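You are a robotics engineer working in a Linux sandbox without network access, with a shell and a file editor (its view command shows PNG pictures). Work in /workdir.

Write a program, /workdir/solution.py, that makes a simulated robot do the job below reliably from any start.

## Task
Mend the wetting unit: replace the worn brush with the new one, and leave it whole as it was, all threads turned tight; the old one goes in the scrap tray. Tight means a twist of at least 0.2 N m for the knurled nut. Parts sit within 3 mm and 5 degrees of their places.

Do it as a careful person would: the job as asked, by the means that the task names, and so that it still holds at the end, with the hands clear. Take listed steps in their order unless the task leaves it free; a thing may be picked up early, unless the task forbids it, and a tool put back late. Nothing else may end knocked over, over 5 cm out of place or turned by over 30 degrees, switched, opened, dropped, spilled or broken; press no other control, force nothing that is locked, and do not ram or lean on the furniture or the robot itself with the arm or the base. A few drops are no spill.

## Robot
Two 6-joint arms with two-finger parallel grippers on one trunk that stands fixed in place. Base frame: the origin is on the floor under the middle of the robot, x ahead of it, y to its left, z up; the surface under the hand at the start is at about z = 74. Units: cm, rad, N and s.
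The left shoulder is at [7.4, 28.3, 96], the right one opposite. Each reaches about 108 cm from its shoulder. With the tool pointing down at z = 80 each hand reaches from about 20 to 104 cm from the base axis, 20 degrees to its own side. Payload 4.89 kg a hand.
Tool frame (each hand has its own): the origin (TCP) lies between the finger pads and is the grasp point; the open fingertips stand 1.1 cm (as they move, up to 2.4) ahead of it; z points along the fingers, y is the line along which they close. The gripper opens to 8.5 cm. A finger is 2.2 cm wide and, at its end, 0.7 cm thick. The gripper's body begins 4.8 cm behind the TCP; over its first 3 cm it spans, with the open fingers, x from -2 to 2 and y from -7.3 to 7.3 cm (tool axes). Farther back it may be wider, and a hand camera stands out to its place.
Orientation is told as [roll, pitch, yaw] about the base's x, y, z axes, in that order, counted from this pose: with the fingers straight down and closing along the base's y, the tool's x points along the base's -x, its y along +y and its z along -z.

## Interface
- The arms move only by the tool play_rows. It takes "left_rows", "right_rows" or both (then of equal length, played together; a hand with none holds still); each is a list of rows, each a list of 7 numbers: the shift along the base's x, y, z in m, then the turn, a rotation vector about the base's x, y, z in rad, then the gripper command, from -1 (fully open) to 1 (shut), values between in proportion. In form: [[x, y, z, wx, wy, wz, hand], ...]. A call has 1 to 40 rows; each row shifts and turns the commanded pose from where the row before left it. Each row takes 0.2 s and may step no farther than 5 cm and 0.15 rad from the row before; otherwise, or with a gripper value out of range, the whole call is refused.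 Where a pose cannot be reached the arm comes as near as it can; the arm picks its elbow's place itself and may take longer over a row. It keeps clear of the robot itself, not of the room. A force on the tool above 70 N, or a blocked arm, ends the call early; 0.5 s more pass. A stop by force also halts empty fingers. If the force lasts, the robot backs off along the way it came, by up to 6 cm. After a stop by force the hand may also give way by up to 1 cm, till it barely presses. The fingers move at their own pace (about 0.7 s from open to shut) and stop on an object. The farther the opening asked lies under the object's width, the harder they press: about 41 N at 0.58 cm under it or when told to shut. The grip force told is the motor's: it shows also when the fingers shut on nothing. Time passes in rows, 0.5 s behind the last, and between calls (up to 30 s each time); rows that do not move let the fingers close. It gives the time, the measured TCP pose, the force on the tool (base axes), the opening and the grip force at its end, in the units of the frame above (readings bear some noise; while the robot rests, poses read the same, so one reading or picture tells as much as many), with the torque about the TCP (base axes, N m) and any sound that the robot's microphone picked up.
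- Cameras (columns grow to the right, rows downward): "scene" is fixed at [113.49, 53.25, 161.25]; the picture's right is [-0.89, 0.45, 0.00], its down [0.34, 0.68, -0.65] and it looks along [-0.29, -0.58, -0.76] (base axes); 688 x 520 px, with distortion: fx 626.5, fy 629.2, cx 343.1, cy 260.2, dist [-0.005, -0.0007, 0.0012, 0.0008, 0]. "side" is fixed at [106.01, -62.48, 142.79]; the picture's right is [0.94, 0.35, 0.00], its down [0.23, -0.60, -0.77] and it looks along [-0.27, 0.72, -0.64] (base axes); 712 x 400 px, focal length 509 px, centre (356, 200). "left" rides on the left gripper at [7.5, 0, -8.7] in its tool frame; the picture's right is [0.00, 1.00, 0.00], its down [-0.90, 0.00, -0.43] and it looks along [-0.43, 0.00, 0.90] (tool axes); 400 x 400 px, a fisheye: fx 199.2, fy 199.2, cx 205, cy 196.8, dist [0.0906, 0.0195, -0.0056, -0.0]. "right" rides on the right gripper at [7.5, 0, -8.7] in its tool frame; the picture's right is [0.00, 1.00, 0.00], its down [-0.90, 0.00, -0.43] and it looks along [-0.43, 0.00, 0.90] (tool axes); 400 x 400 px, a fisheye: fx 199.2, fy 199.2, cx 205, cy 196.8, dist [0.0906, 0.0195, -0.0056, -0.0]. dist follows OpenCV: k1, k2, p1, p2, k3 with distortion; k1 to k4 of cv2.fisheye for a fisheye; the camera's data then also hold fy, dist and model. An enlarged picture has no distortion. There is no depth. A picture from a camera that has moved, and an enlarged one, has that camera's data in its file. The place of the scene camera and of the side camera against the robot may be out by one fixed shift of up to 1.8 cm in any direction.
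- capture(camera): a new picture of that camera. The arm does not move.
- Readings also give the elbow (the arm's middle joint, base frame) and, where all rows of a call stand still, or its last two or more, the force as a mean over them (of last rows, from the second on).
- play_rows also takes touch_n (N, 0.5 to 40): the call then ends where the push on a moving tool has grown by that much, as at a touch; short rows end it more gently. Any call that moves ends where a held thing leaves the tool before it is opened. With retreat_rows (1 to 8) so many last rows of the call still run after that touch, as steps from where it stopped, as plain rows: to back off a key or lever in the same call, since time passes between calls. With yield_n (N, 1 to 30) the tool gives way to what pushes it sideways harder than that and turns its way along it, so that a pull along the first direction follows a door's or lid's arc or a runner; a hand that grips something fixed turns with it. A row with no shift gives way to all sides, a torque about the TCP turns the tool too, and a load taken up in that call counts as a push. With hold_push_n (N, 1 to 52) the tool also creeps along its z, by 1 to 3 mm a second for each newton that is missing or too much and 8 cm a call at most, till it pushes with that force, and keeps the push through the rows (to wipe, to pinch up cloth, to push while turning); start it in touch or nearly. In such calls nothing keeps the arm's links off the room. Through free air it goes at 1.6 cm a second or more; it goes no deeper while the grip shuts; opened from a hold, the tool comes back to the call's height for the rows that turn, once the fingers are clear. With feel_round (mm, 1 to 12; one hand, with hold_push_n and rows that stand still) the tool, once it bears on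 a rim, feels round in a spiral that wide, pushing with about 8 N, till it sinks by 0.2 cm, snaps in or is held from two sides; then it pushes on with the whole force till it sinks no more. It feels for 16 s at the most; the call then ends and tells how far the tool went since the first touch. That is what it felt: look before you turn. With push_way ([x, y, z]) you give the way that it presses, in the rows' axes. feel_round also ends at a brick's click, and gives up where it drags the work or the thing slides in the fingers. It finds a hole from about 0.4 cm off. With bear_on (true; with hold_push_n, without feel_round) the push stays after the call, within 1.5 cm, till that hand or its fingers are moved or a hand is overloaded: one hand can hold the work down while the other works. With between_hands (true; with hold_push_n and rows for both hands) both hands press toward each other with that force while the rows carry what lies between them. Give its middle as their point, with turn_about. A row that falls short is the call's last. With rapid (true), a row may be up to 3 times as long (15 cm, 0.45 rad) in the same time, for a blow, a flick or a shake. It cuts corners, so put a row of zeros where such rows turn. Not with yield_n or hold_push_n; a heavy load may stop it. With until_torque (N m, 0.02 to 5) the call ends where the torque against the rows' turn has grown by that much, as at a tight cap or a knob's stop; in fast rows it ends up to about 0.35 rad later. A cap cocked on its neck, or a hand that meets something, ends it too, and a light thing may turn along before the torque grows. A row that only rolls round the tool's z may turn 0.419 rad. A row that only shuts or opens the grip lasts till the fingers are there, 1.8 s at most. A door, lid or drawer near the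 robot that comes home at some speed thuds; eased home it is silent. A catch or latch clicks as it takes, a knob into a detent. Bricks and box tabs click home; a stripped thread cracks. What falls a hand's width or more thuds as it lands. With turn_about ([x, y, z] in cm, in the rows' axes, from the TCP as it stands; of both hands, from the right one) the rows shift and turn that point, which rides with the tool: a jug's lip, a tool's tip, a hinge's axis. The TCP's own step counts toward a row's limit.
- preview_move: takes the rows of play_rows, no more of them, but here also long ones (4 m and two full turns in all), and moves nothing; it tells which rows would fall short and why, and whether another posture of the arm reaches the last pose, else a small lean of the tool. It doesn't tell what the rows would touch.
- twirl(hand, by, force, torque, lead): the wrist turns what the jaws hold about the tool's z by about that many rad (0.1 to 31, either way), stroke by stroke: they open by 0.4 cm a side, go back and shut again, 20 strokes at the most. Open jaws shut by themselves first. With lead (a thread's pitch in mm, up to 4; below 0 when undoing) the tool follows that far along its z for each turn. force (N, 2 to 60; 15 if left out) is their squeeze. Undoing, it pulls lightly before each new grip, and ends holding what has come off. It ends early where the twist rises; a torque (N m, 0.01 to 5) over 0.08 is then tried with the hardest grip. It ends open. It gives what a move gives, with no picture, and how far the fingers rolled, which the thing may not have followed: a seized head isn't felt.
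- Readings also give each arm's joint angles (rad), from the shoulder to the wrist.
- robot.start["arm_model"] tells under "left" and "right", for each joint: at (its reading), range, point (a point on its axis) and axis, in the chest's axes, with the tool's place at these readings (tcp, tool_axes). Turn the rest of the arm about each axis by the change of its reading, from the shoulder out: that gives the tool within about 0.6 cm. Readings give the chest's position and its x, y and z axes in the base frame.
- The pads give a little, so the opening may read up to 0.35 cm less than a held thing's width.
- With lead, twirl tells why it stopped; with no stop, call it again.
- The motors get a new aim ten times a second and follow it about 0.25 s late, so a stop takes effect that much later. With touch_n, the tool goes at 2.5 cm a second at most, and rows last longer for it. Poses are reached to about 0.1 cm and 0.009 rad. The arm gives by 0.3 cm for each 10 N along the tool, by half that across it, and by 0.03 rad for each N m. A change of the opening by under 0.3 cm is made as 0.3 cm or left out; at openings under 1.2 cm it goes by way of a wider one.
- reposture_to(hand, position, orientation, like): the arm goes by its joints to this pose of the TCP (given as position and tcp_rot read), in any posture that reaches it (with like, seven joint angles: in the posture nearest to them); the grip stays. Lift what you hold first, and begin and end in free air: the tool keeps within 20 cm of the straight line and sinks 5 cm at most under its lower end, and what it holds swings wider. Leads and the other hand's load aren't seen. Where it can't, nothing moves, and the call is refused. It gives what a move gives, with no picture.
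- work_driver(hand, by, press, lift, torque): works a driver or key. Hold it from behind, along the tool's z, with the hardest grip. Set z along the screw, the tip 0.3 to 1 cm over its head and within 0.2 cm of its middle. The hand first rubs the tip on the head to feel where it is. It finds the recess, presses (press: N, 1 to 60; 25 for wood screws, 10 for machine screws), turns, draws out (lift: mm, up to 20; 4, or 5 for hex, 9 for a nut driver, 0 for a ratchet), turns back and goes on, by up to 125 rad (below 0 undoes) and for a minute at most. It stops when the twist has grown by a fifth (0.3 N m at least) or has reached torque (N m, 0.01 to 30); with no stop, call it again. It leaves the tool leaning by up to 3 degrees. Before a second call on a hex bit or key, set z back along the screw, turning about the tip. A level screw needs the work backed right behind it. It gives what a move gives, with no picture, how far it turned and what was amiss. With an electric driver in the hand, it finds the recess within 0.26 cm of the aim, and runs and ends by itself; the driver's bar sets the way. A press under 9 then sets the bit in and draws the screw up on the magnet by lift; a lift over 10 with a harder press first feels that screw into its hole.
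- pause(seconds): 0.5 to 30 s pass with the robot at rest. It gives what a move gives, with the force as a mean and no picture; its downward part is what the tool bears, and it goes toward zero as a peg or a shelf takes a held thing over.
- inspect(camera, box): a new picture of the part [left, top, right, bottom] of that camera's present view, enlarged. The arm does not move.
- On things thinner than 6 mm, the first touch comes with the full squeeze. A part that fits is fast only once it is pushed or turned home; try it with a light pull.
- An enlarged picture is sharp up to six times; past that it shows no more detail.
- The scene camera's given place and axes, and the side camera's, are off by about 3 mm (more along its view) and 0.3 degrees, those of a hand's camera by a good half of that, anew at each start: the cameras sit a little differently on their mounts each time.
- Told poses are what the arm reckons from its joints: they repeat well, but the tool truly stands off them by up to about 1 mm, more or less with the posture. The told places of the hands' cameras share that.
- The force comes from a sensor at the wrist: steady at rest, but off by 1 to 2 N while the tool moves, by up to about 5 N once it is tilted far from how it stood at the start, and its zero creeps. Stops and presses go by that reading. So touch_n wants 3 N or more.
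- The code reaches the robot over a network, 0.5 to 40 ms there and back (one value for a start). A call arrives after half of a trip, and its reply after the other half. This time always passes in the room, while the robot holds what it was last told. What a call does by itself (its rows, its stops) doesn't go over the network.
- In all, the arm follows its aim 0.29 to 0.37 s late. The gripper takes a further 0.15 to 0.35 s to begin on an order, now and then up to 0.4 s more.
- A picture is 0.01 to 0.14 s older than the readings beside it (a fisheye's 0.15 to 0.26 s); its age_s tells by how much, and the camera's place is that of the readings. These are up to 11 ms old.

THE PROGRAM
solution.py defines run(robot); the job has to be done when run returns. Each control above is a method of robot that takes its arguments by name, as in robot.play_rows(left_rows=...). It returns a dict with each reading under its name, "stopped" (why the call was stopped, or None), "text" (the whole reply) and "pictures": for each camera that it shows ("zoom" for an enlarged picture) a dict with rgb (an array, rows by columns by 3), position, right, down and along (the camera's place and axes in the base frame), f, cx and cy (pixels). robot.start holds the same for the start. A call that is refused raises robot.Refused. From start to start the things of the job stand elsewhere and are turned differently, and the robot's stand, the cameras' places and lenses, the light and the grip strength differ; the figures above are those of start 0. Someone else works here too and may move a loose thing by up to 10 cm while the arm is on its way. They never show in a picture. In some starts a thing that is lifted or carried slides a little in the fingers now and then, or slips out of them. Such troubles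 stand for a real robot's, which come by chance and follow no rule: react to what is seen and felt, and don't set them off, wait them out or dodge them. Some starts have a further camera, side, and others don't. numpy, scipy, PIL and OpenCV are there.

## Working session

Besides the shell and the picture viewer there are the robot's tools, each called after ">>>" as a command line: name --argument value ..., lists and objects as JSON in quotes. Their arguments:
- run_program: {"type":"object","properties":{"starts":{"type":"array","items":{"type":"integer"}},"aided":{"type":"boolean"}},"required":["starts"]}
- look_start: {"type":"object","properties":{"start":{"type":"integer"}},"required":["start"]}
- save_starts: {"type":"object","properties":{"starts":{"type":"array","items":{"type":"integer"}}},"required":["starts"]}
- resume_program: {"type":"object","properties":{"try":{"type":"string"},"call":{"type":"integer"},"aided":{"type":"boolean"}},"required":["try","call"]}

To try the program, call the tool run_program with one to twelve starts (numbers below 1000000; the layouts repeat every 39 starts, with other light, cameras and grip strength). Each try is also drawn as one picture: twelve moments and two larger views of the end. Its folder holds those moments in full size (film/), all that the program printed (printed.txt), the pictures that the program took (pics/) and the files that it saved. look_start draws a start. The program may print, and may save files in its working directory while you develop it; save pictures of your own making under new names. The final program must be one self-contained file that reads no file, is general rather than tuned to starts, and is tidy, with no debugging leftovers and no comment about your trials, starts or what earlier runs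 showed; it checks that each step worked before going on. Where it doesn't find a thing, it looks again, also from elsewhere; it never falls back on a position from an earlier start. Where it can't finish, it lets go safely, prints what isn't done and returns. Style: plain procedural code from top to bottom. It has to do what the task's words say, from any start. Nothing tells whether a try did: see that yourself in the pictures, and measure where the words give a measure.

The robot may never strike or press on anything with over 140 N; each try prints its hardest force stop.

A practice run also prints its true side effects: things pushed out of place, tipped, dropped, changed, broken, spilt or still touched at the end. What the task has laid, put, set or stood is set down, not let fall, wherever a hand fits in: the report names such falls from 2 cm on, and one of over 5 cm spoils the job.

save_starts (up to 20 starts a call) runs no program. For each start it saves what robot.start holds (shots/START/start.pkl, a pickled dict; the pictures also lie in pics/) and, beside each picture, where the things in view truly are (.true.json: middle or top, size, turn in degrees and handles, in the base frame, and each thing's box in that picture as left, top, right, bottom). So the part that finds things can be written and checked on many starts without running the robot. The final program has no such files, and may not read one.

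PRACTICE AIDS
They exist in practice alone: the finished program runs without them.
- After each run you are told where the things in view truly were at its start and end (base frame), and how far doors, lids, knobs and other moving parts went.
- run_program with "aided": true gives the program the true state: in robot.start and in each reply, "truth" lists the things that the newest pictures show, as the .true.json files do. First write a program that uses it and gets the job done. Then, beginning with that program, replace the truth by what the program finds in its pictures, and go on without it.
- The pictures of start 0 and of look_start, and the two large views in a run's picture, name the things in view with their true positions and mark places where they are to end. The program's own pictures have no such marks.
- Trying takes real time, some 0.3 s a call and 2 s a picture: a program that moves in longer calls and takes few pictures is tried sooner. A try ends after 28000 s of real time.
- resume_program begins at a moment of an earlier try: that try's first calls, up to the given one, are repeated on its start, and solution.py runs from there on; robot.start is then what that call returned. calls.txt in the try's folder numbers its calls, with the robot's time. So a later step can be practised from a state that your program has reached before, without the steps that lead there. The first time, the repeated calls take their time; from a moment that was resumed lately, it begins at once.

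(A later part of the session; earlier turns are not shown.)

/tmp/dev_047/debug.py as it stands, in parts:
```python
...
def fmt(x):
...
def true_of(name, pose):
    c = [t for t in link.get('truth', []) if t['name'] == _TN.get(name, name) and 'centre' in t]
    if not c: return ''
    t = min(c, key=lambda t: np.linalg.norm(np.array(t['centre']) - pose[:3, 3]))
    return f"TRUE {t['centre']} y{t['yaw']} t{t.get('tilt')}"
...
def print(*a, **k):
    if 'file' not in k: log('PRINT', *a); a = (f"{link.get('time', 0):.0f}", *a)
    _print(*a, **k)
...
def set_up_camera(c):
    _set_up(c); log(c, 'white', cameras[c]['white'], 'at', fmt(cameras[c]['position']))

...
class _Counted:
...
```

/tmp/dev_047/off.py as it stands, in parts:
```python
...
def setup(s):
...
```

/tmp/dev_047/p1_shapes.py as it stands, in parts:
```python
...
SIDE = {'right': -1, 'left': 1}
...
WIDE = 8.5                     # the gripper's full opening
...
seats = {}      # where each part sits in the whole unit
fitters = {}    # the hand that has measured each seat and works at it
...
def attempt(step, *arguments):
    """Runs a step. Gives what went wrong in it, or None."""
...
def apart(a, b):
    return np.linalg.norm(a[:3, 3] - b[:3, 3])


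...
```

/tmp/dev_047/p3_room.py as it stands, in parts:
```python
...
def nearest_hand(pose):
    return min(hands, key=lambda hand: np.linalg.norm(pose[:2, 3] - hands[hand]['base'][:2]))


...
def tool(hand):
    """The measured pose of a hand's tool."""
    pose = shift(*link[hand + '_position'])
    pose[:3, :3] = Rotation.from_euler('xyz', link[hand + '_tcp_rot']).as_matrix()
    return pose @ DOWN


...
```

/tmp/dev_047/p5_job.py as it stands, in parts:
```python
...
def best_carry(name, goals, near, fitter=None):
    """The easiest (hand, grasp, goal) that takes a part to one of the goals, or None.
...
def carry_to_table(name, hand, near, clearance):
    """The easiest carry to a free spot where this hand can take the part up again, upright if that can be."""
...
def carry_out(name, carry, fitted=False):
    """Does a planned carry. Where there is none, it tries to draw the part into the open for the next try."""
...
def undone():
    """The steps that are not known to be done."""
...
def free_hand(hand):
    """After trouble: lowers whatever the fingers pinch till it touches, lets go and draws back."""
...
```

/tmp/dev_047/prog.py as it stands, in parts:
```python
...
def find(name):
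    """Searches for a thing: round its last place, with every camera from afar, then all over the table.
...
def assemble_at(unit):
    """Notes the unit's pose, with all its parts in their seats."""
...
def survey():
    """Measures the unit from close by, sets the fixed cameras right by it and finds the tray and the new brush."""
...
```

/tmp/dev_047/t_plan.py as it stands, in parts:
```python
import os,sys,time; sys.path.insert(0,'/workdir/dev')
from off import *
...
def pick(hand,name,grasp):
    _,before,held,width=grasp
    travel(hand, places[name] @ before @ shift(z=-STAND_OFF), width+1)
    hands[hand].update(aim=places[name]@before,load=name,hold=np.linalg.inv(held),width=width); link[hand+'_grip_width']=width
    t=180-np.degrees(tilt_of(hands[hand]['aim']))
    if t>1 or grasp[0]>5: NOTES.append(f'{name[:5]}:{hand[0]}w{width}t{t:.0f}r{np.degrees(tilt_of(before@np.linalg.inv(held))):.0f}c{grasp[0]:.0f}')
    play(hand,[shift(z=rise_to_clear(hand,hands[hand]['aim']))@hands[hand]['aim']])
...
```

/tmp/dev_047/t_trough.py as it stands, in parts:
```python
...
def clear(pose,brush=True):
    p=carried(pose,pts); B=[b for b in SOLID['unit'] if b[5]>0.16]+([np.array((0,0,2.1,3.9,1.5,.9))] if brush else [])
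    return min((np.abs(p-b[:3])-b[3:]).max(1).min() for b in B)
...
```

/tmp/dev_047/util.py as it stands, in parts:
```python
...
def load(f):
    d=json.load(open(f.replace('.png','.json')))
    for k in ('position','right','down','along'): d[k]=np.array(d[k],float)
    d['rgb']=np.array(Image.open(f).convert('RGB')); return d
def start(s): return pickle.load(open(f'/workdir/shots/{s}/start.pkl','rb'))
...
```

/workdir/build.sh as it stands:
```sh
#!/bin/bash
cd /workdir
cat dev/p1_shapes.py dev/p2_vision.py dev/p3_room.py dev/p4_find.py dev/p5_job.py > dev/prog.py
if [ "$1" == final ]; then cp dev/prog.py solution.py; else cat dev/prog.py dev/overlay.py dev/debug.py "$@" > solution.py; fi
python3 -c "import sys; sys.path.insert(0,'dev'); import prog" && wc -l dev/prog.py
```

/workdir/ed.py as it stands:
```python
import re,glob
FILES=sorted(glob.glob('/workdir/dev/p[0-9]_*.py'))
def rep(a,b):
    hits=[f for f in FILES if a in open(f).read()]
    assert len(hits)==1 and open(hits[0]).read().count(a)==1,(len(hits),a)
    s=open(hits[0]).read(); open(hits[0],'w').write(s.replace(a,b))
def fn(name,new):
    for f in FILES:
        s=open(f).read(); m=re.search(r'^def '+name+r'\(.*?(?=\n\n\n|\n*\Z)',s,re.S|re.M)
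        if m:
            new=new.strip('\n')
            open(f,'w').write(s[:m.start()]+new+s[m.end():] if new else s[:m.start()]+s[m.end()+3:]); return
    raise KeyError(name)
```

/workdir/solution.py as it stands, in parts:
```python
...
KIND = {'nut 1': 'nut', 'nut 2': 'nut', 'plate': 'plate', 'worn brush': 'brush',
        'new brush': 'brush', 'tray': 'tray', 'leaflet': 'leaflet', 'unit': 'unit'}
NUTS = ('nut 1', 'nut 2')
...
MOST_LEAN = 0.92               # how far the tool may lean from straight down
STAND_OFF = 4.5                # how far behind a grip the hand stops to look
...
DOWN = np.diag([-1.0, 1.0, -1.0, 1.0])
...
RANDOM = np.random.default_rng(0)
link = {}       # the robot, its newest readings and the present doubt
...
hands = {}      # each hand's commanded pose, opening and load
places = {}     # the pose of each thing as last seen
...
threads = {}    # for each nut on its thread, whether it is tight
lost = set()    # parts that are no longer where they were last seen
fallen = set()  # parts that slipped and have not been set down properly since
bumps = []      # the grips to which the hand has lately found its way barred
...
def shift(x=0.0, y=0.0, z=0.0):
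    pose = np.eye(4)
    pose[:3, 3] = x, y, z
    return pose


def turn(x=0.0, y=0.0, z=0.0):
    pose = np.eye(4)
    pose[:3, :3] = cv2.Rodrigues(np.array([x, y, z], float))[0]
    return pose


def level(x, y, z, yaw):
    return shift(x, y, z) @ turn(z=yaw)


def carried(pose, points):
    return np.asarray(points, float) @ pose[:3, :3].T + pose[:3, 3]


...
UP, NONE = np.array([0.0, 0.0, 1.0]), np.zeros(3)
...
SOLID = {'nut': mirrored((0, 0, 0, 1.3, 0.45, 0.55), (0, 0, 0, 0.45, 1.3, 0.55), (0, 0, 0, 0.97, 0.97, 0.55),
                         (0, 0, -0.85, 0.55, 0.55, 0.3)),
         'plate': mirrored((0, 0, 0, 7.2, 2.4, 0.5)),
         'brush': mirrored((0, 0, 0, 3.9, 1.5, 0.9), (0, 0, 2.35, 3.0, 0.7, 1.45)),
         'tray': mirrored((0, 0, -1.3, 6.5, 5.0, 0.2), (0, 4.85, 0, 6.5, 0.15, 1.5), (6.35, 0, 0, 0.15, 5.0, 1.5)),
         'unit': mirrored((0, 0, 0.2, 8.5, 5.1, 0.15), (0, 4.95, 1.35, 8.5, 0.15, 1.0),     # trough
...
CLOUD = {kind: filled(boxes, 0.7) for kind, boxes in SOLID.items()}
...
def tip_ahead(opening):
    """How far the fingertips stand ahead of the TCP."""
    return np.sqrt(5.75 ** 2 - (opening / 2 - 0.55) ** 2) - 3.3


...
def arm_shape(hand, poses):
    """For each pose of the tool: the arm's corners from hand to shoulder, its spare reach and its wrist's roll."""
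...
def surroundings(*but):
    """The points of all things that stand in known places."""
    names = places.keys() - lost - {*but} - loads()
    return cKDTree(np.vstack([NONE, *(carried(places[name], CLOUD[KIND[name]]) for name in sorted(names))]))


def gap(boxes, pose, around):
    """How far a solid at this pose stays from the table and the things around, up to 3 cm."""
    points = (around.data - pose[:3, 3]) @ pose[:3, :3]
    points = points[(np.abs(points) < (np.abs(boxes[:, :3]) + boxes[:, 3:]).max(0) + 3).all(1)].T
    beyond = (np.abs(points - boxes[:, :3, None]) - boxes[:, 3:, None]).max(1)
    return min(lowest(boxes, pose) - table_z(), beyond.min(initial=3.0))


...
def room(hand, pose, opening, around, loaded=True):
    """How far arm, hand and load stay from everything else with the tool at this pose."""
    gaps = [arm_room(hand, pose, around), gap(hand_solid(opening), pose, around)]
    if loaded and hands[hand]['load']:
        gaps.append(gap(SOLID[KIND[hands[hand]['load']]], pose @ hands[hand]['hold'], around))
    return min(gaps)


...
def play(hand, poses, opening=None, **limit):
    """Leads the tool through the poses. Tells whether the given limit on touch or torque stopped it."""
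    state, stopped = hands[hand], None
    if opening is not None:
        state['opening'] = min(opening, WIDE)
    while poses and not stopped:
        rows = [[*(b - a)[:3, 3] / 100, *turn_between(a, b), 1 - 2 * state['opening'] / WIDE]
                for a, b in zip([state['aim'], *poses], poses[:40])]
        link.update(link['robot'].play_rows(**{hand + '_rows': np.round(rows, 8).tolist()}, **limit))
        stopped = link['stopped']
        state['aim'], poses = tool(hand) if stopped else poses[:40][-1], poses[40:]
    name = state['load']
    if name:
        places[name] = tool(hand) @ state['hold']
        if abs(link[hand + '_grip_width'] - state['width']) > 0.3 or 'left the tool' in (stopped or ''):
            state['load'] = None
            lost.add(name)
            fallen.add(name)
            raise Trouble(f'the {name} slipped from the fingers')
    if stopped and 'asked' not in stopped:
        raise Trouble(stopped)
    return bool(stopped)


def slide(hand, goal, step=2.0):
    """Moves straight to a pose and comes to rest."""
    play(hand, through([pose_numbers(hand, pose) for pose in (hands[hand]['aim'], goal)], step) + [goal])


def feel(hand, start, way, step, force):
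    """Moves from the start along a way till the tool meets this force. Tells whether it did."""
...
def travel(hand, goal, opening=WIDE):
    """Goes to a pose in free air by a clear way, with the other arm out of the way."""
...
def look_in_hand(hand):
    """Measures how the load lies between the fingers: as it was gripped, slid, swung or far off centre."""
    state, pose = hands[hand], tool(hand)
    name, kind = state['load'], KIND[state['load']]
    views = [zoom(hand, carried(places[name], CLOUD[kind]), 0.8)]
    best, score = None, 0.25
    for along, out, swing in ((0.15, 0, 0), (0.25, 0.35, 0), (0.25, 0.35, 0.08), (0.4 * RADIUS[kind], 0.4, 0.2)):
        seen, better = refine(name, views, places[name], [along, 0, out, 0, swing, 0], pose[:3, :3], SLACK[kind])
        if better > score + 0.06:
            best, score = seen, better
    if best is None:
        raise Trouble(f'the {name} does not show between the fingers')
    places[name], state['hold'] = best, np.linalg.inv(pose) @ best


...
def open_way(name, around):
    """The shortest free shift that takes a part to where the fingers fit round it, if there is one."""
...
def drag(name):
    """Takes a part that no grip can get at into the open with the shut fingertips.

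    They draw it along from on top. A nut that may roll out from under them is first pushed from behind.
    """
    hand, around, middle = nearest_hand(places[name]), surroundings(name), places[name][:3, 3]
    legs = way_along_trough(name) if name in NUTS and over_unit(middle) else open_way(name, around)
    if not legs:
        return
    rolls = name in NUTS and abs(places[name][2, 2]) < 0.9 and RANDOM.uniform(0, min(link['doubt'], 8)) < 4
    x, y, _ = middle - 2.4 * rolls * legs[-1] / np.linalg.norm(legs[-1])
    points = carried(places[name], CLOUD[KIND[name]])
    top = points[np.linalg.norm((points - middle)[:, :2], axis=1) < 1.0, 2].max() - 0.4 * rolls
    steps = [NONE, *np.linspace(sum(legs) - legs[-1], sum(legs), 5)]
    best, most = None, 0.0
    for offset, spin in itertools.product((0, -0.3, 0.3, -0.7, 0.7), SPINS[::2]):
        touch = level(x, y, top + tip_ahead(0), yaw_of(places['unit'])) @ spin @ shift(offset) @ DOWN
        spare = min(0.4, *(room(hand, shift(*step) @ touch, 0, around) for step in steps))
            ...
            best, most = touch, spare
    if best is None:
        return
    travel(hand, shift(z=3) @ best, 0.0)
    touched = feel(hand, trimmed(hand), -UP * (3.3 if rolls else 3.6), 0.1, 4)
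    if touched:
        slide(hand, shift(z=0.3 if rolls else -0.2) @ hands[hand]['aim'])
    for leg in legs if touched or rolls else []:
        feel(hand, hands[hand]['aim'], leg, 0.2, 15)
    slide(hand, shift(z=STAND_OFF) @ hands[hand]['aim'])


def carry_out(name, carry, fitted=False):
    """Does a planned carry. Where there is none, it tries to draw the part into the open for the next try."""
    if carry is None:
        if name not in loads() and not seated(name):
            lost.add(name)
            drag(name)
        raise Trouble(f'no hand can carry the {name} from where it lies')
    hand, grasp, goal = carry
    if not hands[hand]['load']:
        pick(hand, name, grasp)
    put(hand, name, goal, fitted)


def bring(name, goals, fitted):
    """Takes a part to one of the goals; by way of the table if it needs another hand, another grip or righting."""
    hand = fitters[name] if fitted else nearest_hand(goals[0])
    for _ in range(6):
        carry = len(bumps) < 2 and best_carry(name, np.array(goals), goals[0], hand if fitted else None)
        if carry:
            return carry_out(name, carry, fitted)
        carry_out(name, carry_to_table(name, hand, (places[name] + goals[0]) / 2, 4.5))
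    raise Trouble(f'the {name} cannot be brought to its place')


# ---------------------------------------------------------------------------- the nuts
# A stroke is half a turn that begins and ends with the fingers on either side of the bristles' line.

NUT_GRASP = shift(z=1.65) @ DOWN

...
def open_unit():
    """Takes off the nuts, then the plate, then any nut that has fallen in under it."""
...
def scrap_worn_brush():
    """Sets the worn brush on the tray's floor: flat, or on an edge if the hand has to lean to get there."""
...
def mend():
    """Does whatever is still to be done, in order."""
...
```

```bash
cd /workdir && cat > /tmp/e.py <<'EOF'
import sys; sys.path.insert(0,'/workdir')
from ed import *
rep('''    They draw it along from on top. A nut that may roll out from under them is first pushed from behind.
''','''    They draw it along from on top. A nut that may roll out from under them is first pushed from behind.
    Tells whether there was room for that.
''')
rep('''    if not legs:
        return
''','''    if not legs:
        return False
''')
rep('''    if best is None:
        return
    travel(hand, shift(z=3) @ best, 0.0)
''','''    if best is None:
        return False
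    travel(hand, shift(z=3) @ best, 0.0)
''')
rep('''        feel(hand, hands[hand]['aim'], leg, 0.2, 15)
    slide(hand, shift(z=STAND_OFF) @ hands[hand]['aim'])
''','''        feel(hand, hands[hand]['aim'], leg, 0.2, 15)
    slide(hand, shift(z=STAND_OFF) @ hands[hand]['aim'])
    return True


def ways_to_rake(name):
    """Each (cost, hand, pose, shift) by which the shut fingers, leant out onto a part's top, can draw it nearer."""
    around, points = surroundings(name), carried(places[name], CLOUD[KIND[name]])
    tops = points[points[:, 2] > points[:, 2].max() - 0.2]
    offsets = 0.75 * (RANDOM.choice(tops, 600) - tops.mean(0))
    for hand, spin, offset in itertools.product(hands, (-np.pi / 2, np.pi / 2), offsets):
        aim, lean = tops.mean(0) + offset, RANDOM.uniform(0.4, MOST_LEAN)
        outward = level(*aim, np.arctan2(*(aim - hands[hand]['base'])[1::-1]) + RANDOM.uniform(-0.9, 0.9))
        touch = outward @ turn(y=-lean) @ level(0.7, 0, tip_ahead(0), spin) @ DOWN
        way = -RANDOM.uniform(2, 5) * outward[:3, 0]
        spare = min(room(hand, shift(*step) @ touch, 0, around) for step in (2 * UP, NONE, way))
        if spare > 0.1 and gap(SOLID[KIND[name]], shift(*way + 0.9 * UP) @ places[name], around) > 0.8:
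            cost = np.linalg.norm(offset) - np.linalg.norm(way) + 3 * lean - 5 * min(spare, 2.5)
            yield cost, hand, touch, way


def rake(name):
    """Draws a part that lies too far out for any grip toward the robot, if a hand can reach it."""
    best = min(ways_to_rake(name), key=lambda option: option[0], default=None)
    if best:
        _, hand, touch, way = best
        travel(hand, shift(z=2) @ touch, 0.0)
        if feel(hand, hands[hand]['aim'], -UP * 3.0, 0.1, 4):
            slide(hand, shift(z=-0.1) @ hands[hand]['aim'])
        feel(hand, hands[hand]['aim'], way, 0.2, 15)
        slide(hand, shift(z=3) @ hands[hand]['aim'])
''')
rep('''            lost.add(name)
            drag(name)
''','''            lost.add(name)
            if not drag(name):
                rake(name)
''')
EOF
python /tmp/e.py && ./build.sh final && cp /tmp/final_047.py solution.py && cat > dev/t_rake.py <<'EOF'
import os; os.environ['OMP_NUM_THREADS']=os.environ['OPENBLAS_NUM_THREADS']='1'
import sys,pickle; sys.path.insert(0,'/workdir/dev')
from t_plan import *
import t_plan
def pick2(*a): t_plan.pick(*a); bumps.clear()
def drag2(name):
    legs=open_way(name,surroundings(name))
    if legs: places[name]=shift(*.7*legs[0])@places[name]; NOTES.append('DRAG')
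    return bool(legs)
def rake2(name):
    t=time.time(); best=min(ways_to_rake(name),key=lambda o:o[0],default=None)
    if not best: NOTES.append('NORAKE'); return
    c,h,touch,way=best
    NOTES.append(f'RAKE({h[0]} room{room(h,touch,0,surroundings(name)):.1f} reach{arm_shape(h,touch[None])[1][0]:.1f} {way[0]:.1f},{way[1]:.1f})')
    travel(h,shift(z=2)@touch,0.0); places[name]=shift(*.8*way)@places[name]; hands[h]['aim']=shift(*way+3*UP)@touch
P.pick=pick2; P.find=lost.discard; P.drag=drag2; P.rake=rake2
def one(job):
    s,p,_=job; setup(s); bumps.clear(); fallen.clear(); threads.update({n:True for n in NUTS})
    open_unit(); scrap_worn_brush(); places['new brush']=p; NOTES.clear()
    t=time.time(); troubles=[]; res='FAIL'
    while len(troubles)<10 and link['doubt']<24:
        try: mend(); res='ok'; break
        except Trouble as e:
            e=str(e); link['doubt']=4.*troubles.count(e); troubles.append(e)
    print(s,fmt(p)[:14],res,len(troubles),{e for e in troubles if 'no hand' not in e} or '',' '.join(NOTES),f'cpu{time.time()-t:.0f}',flush=True)
if __name__=='__main__':
    with Pool(2) as p: p.map(one,pickle.load(open('/tmp/bad.pkl','rb')),1)
EOF
timeout 570 python dev/t_rake.py
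```

```text
1651 dev/prog.py
14 <105.04 4.84 7 ok 4  RAKE(l room1.1 reach-0.2 -1.9,2.4) RAKE(l room2.1 reach2.5 -2.7,0.8) RAKE(l room1.8 reach2.1 -4.3,-1.5) RAKE(l room3.0 reach1.2 -4.3,-2.1) new b:lw3.0t19r16c12 plate:rw4.8t0r0c8 cpu122
14 <105.50 1.90 7 ok 5 {'the left hand finds no clear way'} RAKE(l room0.7 reach-0.7 -3.3,3.8) RAKE(l room0.5 reach-0.7 -4.7,0.2) RAKE(l room1.1 reach-0.4 -3.0,3.9) RAKE(l room2.0 reach2.6 -4.8,1.1) RAKE(l room2.7 reach1.0 -4.8,-1.1) new b:lw3.0t19r16c12 cpu165
14 <98.94 -7.14 7 ok 1  RAKE(r room2.5 reach6.2 -4.1,-2.1) new b:rw3.0t19r16c12 cpu27
14 <103.69 7.48 7 ok 3  RAKE(l room2.0 reach2.3 -2.4,0.9) RAKE(l room0.4 reach-0.8 -4.3,-2.3) RAKE(l room3.0 reach1.5 -4.6,-1.6) new b:lw3.0t16r16c12 new b:rw3.0t10r0c3 cpu89
14 <101.58 -5.79  ok 1  RAKE(r room1.6 reach4.8 -4.2,-1.7) new b:rw3.0t34r16c12 cpu27
14 <103.69 -3.68  ok 4 {'the left hand finds no clear way'} RAKE(l room0.7 reach-0.7 -4.3,0.4) RAKE(l room1.0 reach-0.5 -4.1,0.5) RAKE(l room1.1 reach-0.4 -3.4,0.3) RAKE(l room1.4 reach2.3 -4.5,2.0) new b:rw3.0t34r16c12 cpu132
14 <105.04 -1.04  ok 4 {'the left hand finds no clear way'} RAKE(l room0.8 reach-0.6 -4.6,0.8) RAKE(l room0.5 reach-0.8 -3.8,1.9) RAKE(l room0.7 reach-0.6 -4.7,0.3) RAKE(l room2.2 reach2.4 -4.5,1.2) new b:lw7.8t30r0c23 cpu133
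14 <102.50 1.90 7 ok 1  RAKE(l room2.0 reach3.2 -4.7,1.8) new b:lw7.8t30r0c18 cpu28
14 <102.18 3.91 7 ok 1  RAKE(l room2.9 reach3.3 -4.9,0.8) new b:lw7.8t20r0c19 new b:rw3.0t10r0c3 cpu30
14 <98.01 -4.28 7 ok 1  RAKE(r room2.8 reach6.2 -4.3,-2.5) new b:rw3.0t19r16c12 cpu29
14 <101.26 5.72 7 ok 2  RAKE(l room2.7 reach2.3 -4.7,-0.4) RAKE(l room2.7 reach3.0 -4.9,-0.9) new b:rw3.0t30r0c7 cpu64
14 <99.82 -3.36 7 ok 1  RAKE(l room2.7 reach3.7 -3.9,2.5) new b:rw3.0t34r16c12 cpu30
14 <101.26 -1.92  ok 1  RAKE(l room1.9 reach3.2 -4.2,1.8) new b:lw7.8t30r0c21 cpu30
14 <102.18 -0.11  ok 1  RAKE(l room1.6 reach2.8 -4.6,1.6) new b:lw7.8t30r0c18 cpu31
19 <104.04 -4.56  ok 2  RAKE(l room2.3 reach0.1 -3.5,1.4) RAKE(l room2.5 reach0.9 -3.3,3.7) new b:lw3.0t30r0c7 cpu35
19 <104.50 -7.50  ok 3  RAKE(l room1.5 reach-0.3 -1.8,1.1) RAKE(l room1.9 reach-0.1 -2.6,1.7) RAKE(l room2.4 reach0.2 -4.3,2.1) new b:rw3.0t20r0c7 cpu49
19 <102.69 -1.92  ok 1  RAKE(l room3.0 reach1.0 -3.3,3.5) new b:lw3.0t30r0c7 cpu19
19 <102.69 -13.08 ok 1  RAKE(r room1.4 reach3.9 -3.9,-3.0) new b:rw3.0t20r0c6 cpu18
```

```bash
cd /workdir && cat > /tmp/e.py <<'EOF'
import sys; sys.path.insert(0,'/workdir')
from ed import *
rep('''level(0.7, 0, tip_ahead(0), spin) @ DOWN''','''level(1.0, 0, tip_ahead(0), spin) @ DOWN''')
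rep('''        spare = min(room(hand, shift(*step) @ touch, 0, around) for step in (2 * UP, NONE, way))
''','''        poses = np.array([shift(*step) @ touch for step in (2 * UP, NONE, way)])
        spare = min(*arm_shape(hand, poses)[1] + 0.3, *(room(hand, pose, 0, around) for pose in poses))
''')
EOF
python /tmp/e.py && ./build.sh && cat dev/debug.py | head -90
```

```text
1652 dev/prog.py


# ================= DEBUG
import time as _time, traceback as _tb
_log = open('log.txt', 'w'); _n = [0]; _depth = [0]; _T = {}
def log(*a):
    print(f"{link.get('time', 0):6.1f}", '  ' * _depth[0], *a, file=_log, flush=True)
def fmt(x):
    if isinstance(x, np.ndarray) and x.shape == (4, 4):
        return f'<{x[0,3]:.2f} {x[1,3]:.2f} {x[2,3]:.2f} y{np.degrees(yaw_of(x)):.1f} t{np.degrees(tilt_of(x)):.1f}>'
    if isinstance(x, np.ndarray): return str(x.round(2)) if x.size < 7 else f'[{len(x)}]'
    if isinstance(x, (list,)): return f'[{len(x)}]'
    if isinstance(x, tuple): return '(' + ' '.join(map(fmt, x)) + ')'
    if isinstance(x, dict): return '{pic}' if 'rgb' in x else str({k: fmt(v) for k, v in x.items()})
    if isinstance(x, (float, np.floating)): return f'{x:.2f}'
    return str(x)
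_TN = {'nut 1': 'knurled nut', 'nut 2': 'knurled nut', 'plate': 'clamp plate', 'tray': 'scrap tray', 'both nuts': 'clamp plate'}
def true_of(name, pose):
    c = [t for t in link.get('truth', []) if t['name'] == _TN.get(name, name) and 'centre' in t]
    if not c: return ''
    t = min(c, key=lambda t: np.linalg.norm(np.array(t['centre']) - pose[:3, 3]))
    return f"TRUE {t['centre']} y{t['yaw']} t{t.get('tilt')}"
def trace(fname):
    f = globals()[fname]
    def g(*a, **k):
        if fname in ('pick', 'screw_on', 'find', 'put_aside', 'unscrew', 'bring', 'put'): save_state()
        log(fname, f'@{_calls[0]}', *map(fmt, a)); _depth[0] += 1; t = _time.process_time()
        try:
            r = f(*a, **k)
        finally:
            _depth[0] -= 1
        t = _time.process_time() - t
        if r is not None or t > 3: log(' ->', fmt(r), f'cpu {t:.1f}' if t > 1 else '')
        return r
    globals()[fname] = g
for _f in ('survey drag find spot_from_afar spot_from_near best_carry pick put bring unscrew screw_on put_aside open_unit mend').split(): trace(_f)
_refine = refine
def refine(name, pictures, pose, spread, *a, **k):
    r, s = _refine(name, pictures, pose, spread, *a, **k)
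    _n[0] += 1
    who = _tb.extract_stack()[-2].name
    if who == 'look_in_hand' and spread[2] > 0:
        _T['alt'] = _T.get('alt', '') + f' {s:.2f}' + fmt((r - pose)[:3, 3]) + f't{np.degrees(tilt_of(r)):.1f}'
        if spread[4] > .1: log('   alt', _T.pop('alt'))
        return r, s
    if who != 'best_pose': note(who, name, pictures, pose, spread, a, k, r, s)
    return r, s
_best_pose = best_pose
def best_pose(name, pictures, spot, tilts=None):
    r, s = _best_pose(name, pictures, spot, tilts)
    note('tumbled' if tilts is None else 'level', name, pictures, shift(*spot), None, (), {}, r, s)
    return r, s
def note(who, name, pictures, pose, spread, a, k, r, s):
    log(f'fit#{_n[0]}', who, name, f'{s:.2f}', fmt(r), 'd', fmt((r - pose)[:3, 3]), true_of(name, r))
    _pk.dump((who, name, [{k_: v for k_, v in p.items() if k_ in ('rgb','position','right','down','along','f','cx','cy','white','share')} for p in pictures], pose, spread, a, k, r, s, link.get('truth'), dict(places), set(lost), {h: tool(h) for h in hands}), open(f'fit{_n[0]:03d}.pkl', 'wb'))
    ims = [overlay(name, p, r, f'{_n[0]} {s:.2f}') for p in pictures]
    cv2.imwrite(f'fit{_n[0]:03d}.jpg', np.hstack([cv2.resize(i, (int(i.shape[1] * 500 / i.shape[0]), 500), interpolation=cv2.INTER_AREA) for i in ims])[..., ::-1])
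_play = play
def play(hand, poses, opening=None, **limit):
    try:
        return _play(hand, poses, opening, **limit)
    except Trouble as e:
        log('TROUBLE in play', e); raise
    finally:
        F, M = link[hand + '_ft_force'], link[hand + '_moment']
        if link['stopped'] or np.linalg.norm(F) > 12 or abs(M[2]) > .1 or 'short' in link['text']:
            log('play', [s.name for s in _tb.extract_stack()[-4:-1] if s.name not in ('slide', 'g')][-1], hand, fmt(tool(hand) @ DOWN), 'F', F, 'M', M, 'w', link[hand + '_grip_width'], (link['stopped'] or '').split('):')[-1][:25], 'SHORT' if 'short' in link['text'] else '')
_print = print
def print(*a, **k):
    if 'file' not in k: log('PRINT', *a); a = (f"{link.get('time', 0):.0f}", *a)
    _print(*a, **k)
_set_up = set_up_camera
def set_up_camera(c):
    _set_up(c); log(c, 'white', cameras[c]['white'], 'at', fmt(cameras[c]['position']))

import pickle as _pk, base64 as _b64
_calls = [0]
class _Counted:
    def __init__(self, robot): self._r = robot; self.start = robot.start; self.Refused = robot.Refused
    def __getattr__(self, k):
        f = getattr(self._r, k)
        def g(**kw):
            _calls[0] += 1
            return f(**kw)
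        return g
def save_state():
    cams = {c: {**v, 'rgb': v['rgb'].shape} for c, v in cameras.items()}
    _pk.dump((cams, hands, places, seats, fitters, threads, lost, {k: v for k, v in link.items() if k.startswith(('left', 'right'))}), open(f'state{_calls[0]:04d}.pkl', 'wb'))
def load_state(robot, blob, n):
    for d, v in zip((cameras, hands, places, seats, fitters, threads, lost, link), _pk.loads(_b64.b64decode(blob))): d.update(v)
```

>>> run_program --starts '[326]' --aided true

```text
start 326: the program ran to its end; ended at 722 s after 304 calls; force stops 0; side effects: none; picture: runs/050_start326/film.png
truly, at the start (base frame, cm): new brush middle [96.0, 1.9, 76.3], turned -111.0 degrees; clamp plate middle [79.0, 0.0, 77.5], turned 90.0 degrees; knurled nut middle [79.0, -5.8, 78.9], turned 90.0 degrees; knurled nut middle [79.0, 5.8, 78.9], turned 90.0 degrees; worn brush middle [79.0, 0.0, 77.5], turned 90.0 degrees; scrap tray top [93.4, 16.8, 74.4], turned 107.0 degrees; leaflet middle [48.7, -5.3, 87.3], turned 73.0 degrees; scrap tray middle [93.4, 16.8, 75.5], turned 107.0 degrees
truly, at the end (base frame, cm): new brush middle [79.0, 0.0, 77.5], turned -90.0 degrees; clamp plate middle [79.0, 0.1, 77.5], turned 91.0 degrees; knurled nut middle [79.0, -5.8, 78.9], turned -116.0 degrees; knurled nut middle [79.0, 5.8, 78.9], turned -116.0 degrees; worn brush middle [93.3, 17.9, 76.7], turned 92.0 degrees; scrap tray top [93.4, 16.8, 74.4], turned 107.0 degrees
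550 The nut 1 is tight at 0.41 N m.
714 The nut 2 is tight at 0.42 N m.
722 The wetting unit is mended.
```

```bash
cd /workdir && sed -i "s/'survey drag find/'survey drag rake find/" dev/debug.py && tail -22 dev/debug.py && cat > dev/x5.py <<'EOF'

SEED = 0
def close_unit(): raise SystemError
def run(robot):
    global RANDOM
    RANDOM = np.random.default_rng(SEED)
    link.update(robot.start, robot=_Counted(robot), doubt=0.0)
    for hand in SIDE:
        hands[hand] = {'base': np.array(link['chest position']) + [6, 42 * SIDE[hand], 0], 'aim': tool(hand), 'opening': WIDE, 'load': None}
    for camera in ('scene', 'right', 'left'): set_up_camera(camera)
    assemble_at(level(79, 0, 74, np.pi / 2))
    fitters.update({name: nearest_hand(seat) if name in NUTS else ('right', 'left')[SEED % 2] for name, seat in seats.items()})
    places['new brush']=level(101,-5.4,74.9,np.radians(-109)); places['plate']=level(69.1,-12.5,74.5,np.radians(120))
    places['nut 1']=level(79.1,-15.1,75.15,0); places['nut 2']=level(79,15,75.15,0); places['worn brush']=level(93.4,17.7,75.3,1.6)
    places['tray']=level(93.4,16.8,75.5,np.radians(107)); places['leaflet']=level(48.7,-5.3,74,np.radians(73))
    lost.add('new brush')
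    troubles = []
    try:
        while len(troubles) < 7:
            trouble = attempt(mend)
            link['doubt'] = 4.0 * troubles.count(trouble); troubles.append(trouble)
    except SystemError:
        pass
    print(undone())
EOF
./build.sh dev/x5.py; python - <<'EOF'
import pickle,numpy as np
S=pickle.load(open('/workdir/shots/326/start.pkl','rb')); print(S['chest position'],S['chest axes'],S['arm_model']['left']['point'][0])
EOF
```

```text
def set_up_camera(c):
    _set_up(c); log(c, 'white', cameras[c]['white'], 'at', fmt(cameras[c]['position']))

import pickle as _pk, base64 as _b64
_calls = [0]
class _Counted:
    def __init__(self, robot): self._r = robot; self.start = robot.start; self.Refused = robot.Refused
    def __getattr__(self, k):
        f = getattr(self._r, k)
        def g(**kw):
            _calls[0] += 1
            return f(**kw)
        return g
def save_state():
    cams = {c: {**v, 'rgb': v['rgb'].shape} for c, v in cameras.items()}
    _pk.dump((cams, hands, places, seats, fitters, threads, lost, {k: v for k, v in link.items() if k.startswith(('left', 'right'))}), open(f'state{_calls[0]:04d}.pkl', 'wb'))
def load_state(robot, blob, n):
    for d, v in zip((cameras, hands, places, seats, fitters, threads, lost, link), _pk.loads(_b64.b64decode(blob))): d.update(v)
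    for v in cameras.values(): v['rgb'] = np.zeros(v['rgb'], np.uint8)
    link.update(robot.start, robot=_Counted(robot), doubt=0.0); _calls[0] = n
_run = run
def run(robot): _run(_Counted(robot))
1652 dev/prog.py
[-0.01, 0.01, 95.99] [[1.0, 0.0, 0.0], [0.0, 1.0, 0.0], [0.0, 0.0, 1.0]] [6.0, 42.0, 0.0]
```

>>> resume_program --try "047_start326" --call 209 --aided true

```text
start 326: the program ran to its end; ended at 757 s after 66 calls; force stops 0; side effects: none; picture: runs/051_start326/film.png
truly, at the start (base frame, cm): new brush middle [96.0, 1.9, 76.3], turned -111.0 degrees; clamp plate middle [79.0, 0.0, 77.5], turned 90.0 degrees; knurled nut middle [79.0, -5.8, 78.9], turned 90.0 degrees; knurled nut middle [79.0, 5.8, 78.9], turned 90.0 degrees; worn brush middle [79.0, 0.0, 77.5], turned 90.0 degrees; scrap tray top [93.4, 16.8, 74.4], turned 107.0 degrees; leaflet middle [48.7, -5.3, 87.3], turned 73.0 degrees; scrap tray middle [93.4, 16.8, 75.5], turned 107.0 degrees
truly, at the end (base frame, cm): new brush middle [79.0, 0.1, 77.5], turned -90.0 degrees; clamp plate middle [69.1, -12.5, 74.5], turned 120.0 degrees; knurled nut middle [79.1, -15.1, 74.8], turned -87.0 degrees; knurled nut middle [79.0, 15.0, 74.8], turned -88.0 degrees; worn brush middle [93.4, 17.7, 76.7], turned 92.0 degrees; scrap tray top [93.4, 16.8, 74.4], turned 107.0 degrees; scrap tray middle [93.4, 16.8, 75.5], turned 107.0 degrees; leaflet middle [48.7, -5.3, 87.3], turned 73.0 degrees
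660 Trouble: no hand can carry the new brush from where it lies
757 ['the plate in its place', 'nut 1 tight', 'nut 2 tight']
```

```bash
cd /workdir && cut -c1-190 $(ls -d runs/* | tail -1)/log.txt | head -70
```

```text
 602.1  scene white [143. 139. 132.] at [104.18 -71.4  189.09]
 602.1  fit#1 set_up_camera fingertips 0.94 <54.85 -41.93 112.24 y179.9 t179.8> d [-0.21  0.09  0.17] 
 602.1  right white [148. 160. 161.] at [ 7.32 -0.05 -8.57]
 602.1  fit#2 set_up_camera fingertips 0.90 <54.95 42.03 112.29 y-179.7 t179.7> d [-0.05 -0.03  0.3 ] 
 602.1  left white [148. 151. 148.] at [ 7.47  0.05 -8.41]
 602.1  mend @7
 602.1    find @7 new brush
 606.3      spot_from_near @9 new brush right [99.98 -6.08 75.3 ]
 618.0        fit#6 level new brush 0.60 <101.11 -5.55 74.90 y-109.4 t0.0> d [ 1.13  0.53 -0.4 ] TRUE [101.0, -5.4, 76.3] y-109.0 t0
 618.0        fit#12 tumbled new brush 0.56 <101.16 -5.53 75.06 y71.0 t5.5> d [ 1.18  0.55 -0.24] TRUE [101.0, -5.4, 76.3] y-109.0 t0
 618.0       -> (<101.11 -5.55 74.90 y-109.4 t0.0> 0.60) cpu 5.0
 618.0     -> None cpu 5.2
 618.0    open_unit @15
 618.0      put_aside @15 nut 1
 618.0       -> True 
 618.0      put_aside @15 nut 2
 618.0       -> True 
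 618.0      put_aside @15 plate
 618.0       -> True 
 618.0      put_aside @15 nut 1
 618.0       -> True 
 618.0      put_aside @15 nut 2
 618.0       -> True 
 618.0    bring @16 new brush [2] True
 618.0      best_carry @16 new brush [2] <79.00 0.00 76.10 y90.0 t0.0> right
 618.0      best_carry @16 new brush [6138] <90.05 -2.77 75.50 y170.3 t0.0>
 618.0      best_carry @16 new brush [7798] <90.05 -2.77 75.50 y170.3 t0.0>
 618.0      best_carry @16 new brush [1422] <90.05 -2.77 75.50 y170.3 t0.0>
 618.0      best_carry @16 new brush [1674] <90.05 -2.77 75.50 y170.3 t0.0>
 618.0      best_carry @16 new brush [4836] <90.05 -2.77 75.50 y170.3 t0.0>
 618.0      best_carry @16 new brush [6138] <90.05 -2.77 75.50 y170.3 t0.0>
 618.0      drag @16 new brush
 618.0       -> False cpu 2.8
 618.0      rake @16 new brush
 652.4        play feel right <98.92 -7.84 80.71 y105.8 t46.7> F [2.5, -0.6, 1.8] M [0.11, 0.21, 0.18] w 0.0  the force on the tool ch 
 653.6        play rake right <98.91 -7.84 80.70 y105.8 t46.8> F [2.5, -0.5, 3.5] M [0.1, 0.2, 0.16] w 0.0  
 658.8        play feel right <94.75 -8.91 80.71 y105.8 t46.9> F [3.8, -0.7, 4.3] M [0.16, 0.2, 0.22] w 0.0  
 660.2        play rake right <94.70 -8.92 83.60 y105.8 t46.7> F [1.9, -0.8, 0.2] M [0.14, 0.11, 0.15] w 0.0  
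 660.2       -> None cpu 5.2
 660.2  PRINT Trouble: no hand can carry the new brush from where it lies
 660.2  mend @21
 661.0    play grip right <94.71 -8.92 83.59 y105.8 t46.7> F [1.9, -0.6, 0.3] M [0.12, 0.12, 0.13] w 0.0  
 662.5    play free_hand right <93.43 -9.28 84.92 y105.8 t46.7> F [2.2, -0.5, 0.2] M [0.11, 0.16, 0.14] w 0.0  
 662.5    find @23 new brush
 667.0      spot_from_near @25 new brush right [96.01 -7.44 75.3 ]
 678.6        fit#16 level new brush 0.68 <97.20 -6.83 74.90 y-115.9 t0.0> d [ 1.2   0.61 -0.4 ] TRUE [97.1, -6.7, 76.3] y-116.0 t0
 678.6        fit#22 tumbled new brush 0.67 <97.23 -6.85 75.06 y63.9 t5.0> d [ 1.22  0.6  -0.24] TRUE [97.1, -6.7, 76.3] y-116.0 t0
 678.6       -> (<97.20 -6.83 74.90 y-115.9 t0.0> 0.68) cpu 5.2
 678.6     -> None cpu 5.3
 678.6    open_unit @31
 678.6      put_aside @31 nut 1
 678.6       -> True 
 678.6      put_aside @31 nut 2
 678.6       -> True 
 678.6      put_aside @31 plate
 678.6       -> True 
 678.6      put_aside @31 nut 1
 678.6       -> True 
 678.6      put_aside @31 nut 2
 678.6       -> True 
 678.6    bring @32 new brush [2] True
 678.6      best_carry @32 new brush [2] <79.00 0.00 76.10 y90.0 t0.0> right
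 678.6      best_carry @32 new brush [6138] <88.10 -3.42 75.50 y167.0 t0.0>
 678.6       -> (right (6.86 <3.50 -0.00 1.91 y-0.0 t150.0> <3.50 -0.00 1.91 y-0.0 t150.0> 3.00) <89.00 -15.00 74.90 y-120.0 t0.0>) 
 678.6      pick @32 right new brush (6.86 <3.50 -0.00 1.91 y-0.0 t150.0> <3.50 -0.00 1.91 y-0.0 t150.0> 3.00)
 687.3        fit#23 locate new brush 0.81 <97.14 -6.93 74.90 y-116.1 t0.0> d [-0.06 -0.1   0.  ] TRUE [97.1, -6.7, 76.3] y-116.0 t0
 688.6        play move_in right <94.70 -11.86 80.37 y63.7 t30.0> F [1.3, 0.2, -0.5] M [0.09, 0.07, 0.11] w 4.04  
 694.5        play feel right <95.59 -10.04 78.34 y63.7 t30.0> F [1.8, 0.1, -1.5] M [0.13, 0.13, 0.13] w 3.0  
 694.5      put @38 right new brush <89.00 -15.00 74.90 y-120.0 t0.0> False
 698.9        play feel right <87.24 -18.00 77.82 y60.2 t29.8> F [1.7, 0.2, -1.1] M [0.08, 0.12, 0.12] w 3.0  
```

```bash
cd /workdir && cat > dev/x6.py <<'EOF'

TARGETS = {96.0: [(102.5, 1.9), (103.7, -3.7), (101.3, 5.7)], 95.0: [(103.7, -8.0), (102.7, -13.1)], 96.7: [(105.7, -7.2), (103.2, -4.3)]}
def run(robot):
    link.update(robot.start, robot=_Counted(robot), doubt=0.0)
    for hand in SIDE:
        hands[hand] = {'base': np.array(link['chest position']) + [6, 42 * SIDE[hand], 0], 'aim': tool(hand), 'opening': WIDE, 'load': None}
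    n = 'new brush'
    key = next(t for t in robot.start['truth'] if t['name'] == n)['centre'][0]
    survey()
    if n in lost: find(n)
    p0 = places[n]
    for xy in TARGETS[key]:
        here = places[n]; d = np.array([*(xy - here[:2, 3]), 0]); places[n] = shift(*d) @ here
        around = surroundings(n)
        opts = [o for o in sorted(ways_to_rake(n), key=lambda o: o[0]) if all(room(o[1], shift(*-d * k) @ o[2], 0, around) > 0.1 for k in (.5, 1))]
        places[n] = here
        if not opts: print('cannot push to', xy); continue
        _, hand, touch, _ = opts[0]
        def push():
            travel(hand, shift(*2 * UP - d) @ touch, 0.0)
            feel(hand, hands[hand]['aim'], -UP * 3.0, 0.1, 4); slide(hand, shift(z=-0.1) @ hands[hand]['aim'])
            feel(hand, hands[hand]['aim'], d, 0.2, 15); slide(hand, shift(z=2) @ hands[hand]['aim'])
        attempt(push); places[n] = shift(*d) @ here; lost.add(n)
        def step():
            for hand in hands: free_hand(hand)
            if n in lost: find(n); print('at', fmt(places[n]), true_of(n, places[n]))
            carry_out(n, best_carry(n, np.array([shift(x=-k) @ p0 @ turn(z=a) for k in (1, 3, 5) for a in np.arange(24) * np.pi / 12]), p0) or carry_to_table(n, 'right', p0, 4.5))
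        troubles = []; link['doubt'] = 0.0
        while len(troubles) < 7:
            trouble = attempt(step)
            if not trouble: break
            link['doubt'] = 4.0 * troubles.count(trouble); troubles.append(trouble)
        print('TARGET', xy, 'FAIL' if trouble else 'ok', len(troubles)); link['doubt'] = 0.0
        if trouble or apart(places[n], p0) > 8: break
EOF
./build.sh dev/x6.py
```

```text
1652 dev/prog.py
```

>>> run_program --starts '[14,19,34]' --aided true

```text
start 14: the program ran to its end; ended at 585 s after 201 calls; force stops 0; side effects: none; picture: runs/052_start14/film.png
truly, at the start (base frame, cm): new brush middle [96.0, 1.9, 76.3], turned -111.0 degrees; clamp plate middle [79.0, 0.0, 77.5], turned 90.0 degrees; knurled nut middle [79.0, -5.8, 78.9], turned 90.0 degrees; knurled nut middle [79.0, 5.8, 78.9], turned 90.0 degrees; worn brush middle [79.0, 0.0, 77.5], turned 90.0 degrees; scrap tray top [93.4, 16.8, 74.4], turned 107.0 degrees; leaflet middle [48.7, -5.3, 87.3], turned 73.0 degrees
truly, at the end (base frame, cm): new brush middle [95.3, 1.7, 76.3], turned -172.0 degrees; clamp plate middle [79.0, 0.0, 77.5], turned 90.0 degrees; knurled nut middle [79.0, -5.8, 78.9], turned 90.0 degrees; knurled nut middle [79.0, 5.8, 78.9], turned 90.0 degrees; worn brush middle [79.0, 0.0, 77.5], turned 90.0 degrees; scrap tray top [93.4, 16.8, 74.4], turned 107.0 degrees; scrap tray middle [93.4, 16.8, 75.5], turned 107.0 degrees; leaflet middle [48.7, -5.2, 87.3], turned 73.0 degrees
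82 at <102.34 1.77 74.85 y-111.5 t0.0> TRUE [102.3, 1.8, 76.3] y-112.0 t0
133 Trouble: no hand can carry the new brush from where it lies
152 at <98.17 2.67 74.85 y-111.7 t0.0> TRUE [98.2, 2.7, 76.3] y-111.0 t0
196 TARGET (102.5, 1.9) ok 1
256 at <103.55 -3.46 74.85 y-123.6 t0.0> TRUE [103.6, -3.5, 76.3] y-124.0 t0
311 Trouble: no hand can carry the new brush from where it lies
334 at <99.47 -1.93 74.85 y-123.8 t0.0> TRUE [99.5, -1.9, 76.3] y-124.0 t0
388 Trouble: no hand can carry the new brush from where it lies
411 at <94.93 -1.01 74.85 y-123.8 t0.0> TRUE [94.9, -1.0, 76.3] y-124.0 t0
428 Trouble: the new brush slipped from the fingers
454 at <94.65 1.42 74.85 y-141.6 t0.0> TRUE [94.6, 1.5, 76.3] y-141.0 t0
486 TARGET (103.7, -3.7) ok 3
537 at <101.20 5.51 74.85 y-141.8 t0.0> TRUE [101.2, 5.5, 76.3] y-142.0 t0
585 TARGET (101.3, 5.7) ok 0

start 19: the program ran to its end; ended at 115 s after 61 calls; force stops 0; side effects: none; picture: runs/052_start19/film.png
truly, at the start (base frame, cm): new brush middle [95.0, -7.5, 76.3], turned -169.0 degrees; clamp plate middle [84.0, -5.0, 77.5], turned 90.0 degrees; knurled nut middle [84.0, -10.8, 78.9], turned 90.0 degrees; knurled nut middle [84.0, 0.8, 78.9], turned 90.0 degrees; worn brush middle [84.0, -5.0, 77.5], turned 90.0 degrees; scrap tray top [86.7, 19.8, 74.4], turned 84.0 degrees; leaflet middle [62.6, -17.7, 87.3], turned 81.0 degrees; scrap tray middle [86.7, 19.8, 75.5], turned 84.0 degrees
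truly, at the end (base frame, cm): new brush middle [94.3, -7.3, 76.3], turned 176.0 degrees; clamp plate middle [84.0, -5.0, 77.5], turned 90.0 degrees; knurled nut middle [84.0, -10.8, 78.9], turned 90.0 degrees; knurled nut middle [84.0, 0.8, 78.9], turned 90.0 degrees; worn brush middle [84.0, -5.0, 77.5], turned 90.0 degrees; scrap tray top [86.7, 19.8, 74.4], turned 84.0 degrees; scrap tray middle [86.7, 19.8, 75.5], turned 84.0 degrees; leaflet middle [62.6, -17.7, 87.3], turned 81.0 degrees
28 cannot push to (103.7, -8.0)
87 at <98.29 -15.85 75.00 y-4.9 t0.0> TRUE [98.2, -15.7, 76.3] y176.0 t0
115 TARGET (102.7, -13.1) ok 0

start 34: the program ran to its end; ended at 274 s after 111 calls; force stops 0; side effects: none; picture: runs/052_start34/film.png
truly, at the start (base frame, cm): new brush middle [96.7, -4.3, 76.3], turned -9.0 degrees; clamp plate middle [84.0, 0.0, 77.5], turned 90.0 degrees; knurled nut middle [84.0, -5.8, 78.9], turned 90.0 degrees; knurled nut middle [84.0, 5.8, 78.9], turned 90.0 degrees; worn brush middle [84.0, 0.0, 77.5], turned 90.0 degrees; scrap tray top [81.6, 20.5, 74.4], turned 120.0 degrees; leaflet middle [54.2, 1.2, 87.3], turned 77.0 degrees; scrap tray middle [81.6, 20.5, 75.5], turned 120.0 degrees
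truly, at the end (base frame, cm): new brush middle [96.1, -4.3, 76.3], turned -54.0 degrees; clamp plate middle [84.0, 0.0, 77.5], turned 90.0 degrees; knurled nut middle [84.0, -5.8, 78.9], turned 90.0 degrees; knurled nut middle [84.0, 5.8, 78.9], turned 90.0 degrees; worn brush middle [84.0, 0.0, 77.5], turned 90.0 degrees; scrap tray top [81.6, 20.5, 74.4], turned 120.0 degrees; scrap tray middle [81.6, 20.5, 75.5], turned 120.0 degrees; leaflet middle [56.7, 4.3, 87.3], turned 76.0 degrees
61 Trouble: stopped in row 38 (right hand): the arm was blocked (upper arm on something outside); the commanded pose is now the measured one
85 at <97.72 3.08 74.87 y-8.2 t0.0> TRUE [97.8, 3.2, 76.3] y-8.0 t0
114 TARGET (105.7, -7.2) ok 0
167 at <102.54 -4.26 74.87 y-66.9 t0.0> TRUE [102.5, -4.1, 76.3] y-67.0 t0
212 Trouble: no hand can carry the new brush from where it lies
232 at <100.34 -7.94 74.87 y-68.0 t0.0> TRUE [100.3, -7.7, 76.3] y-68.0 t0
274 TARGET (103.2, -4.3) ok 1
```

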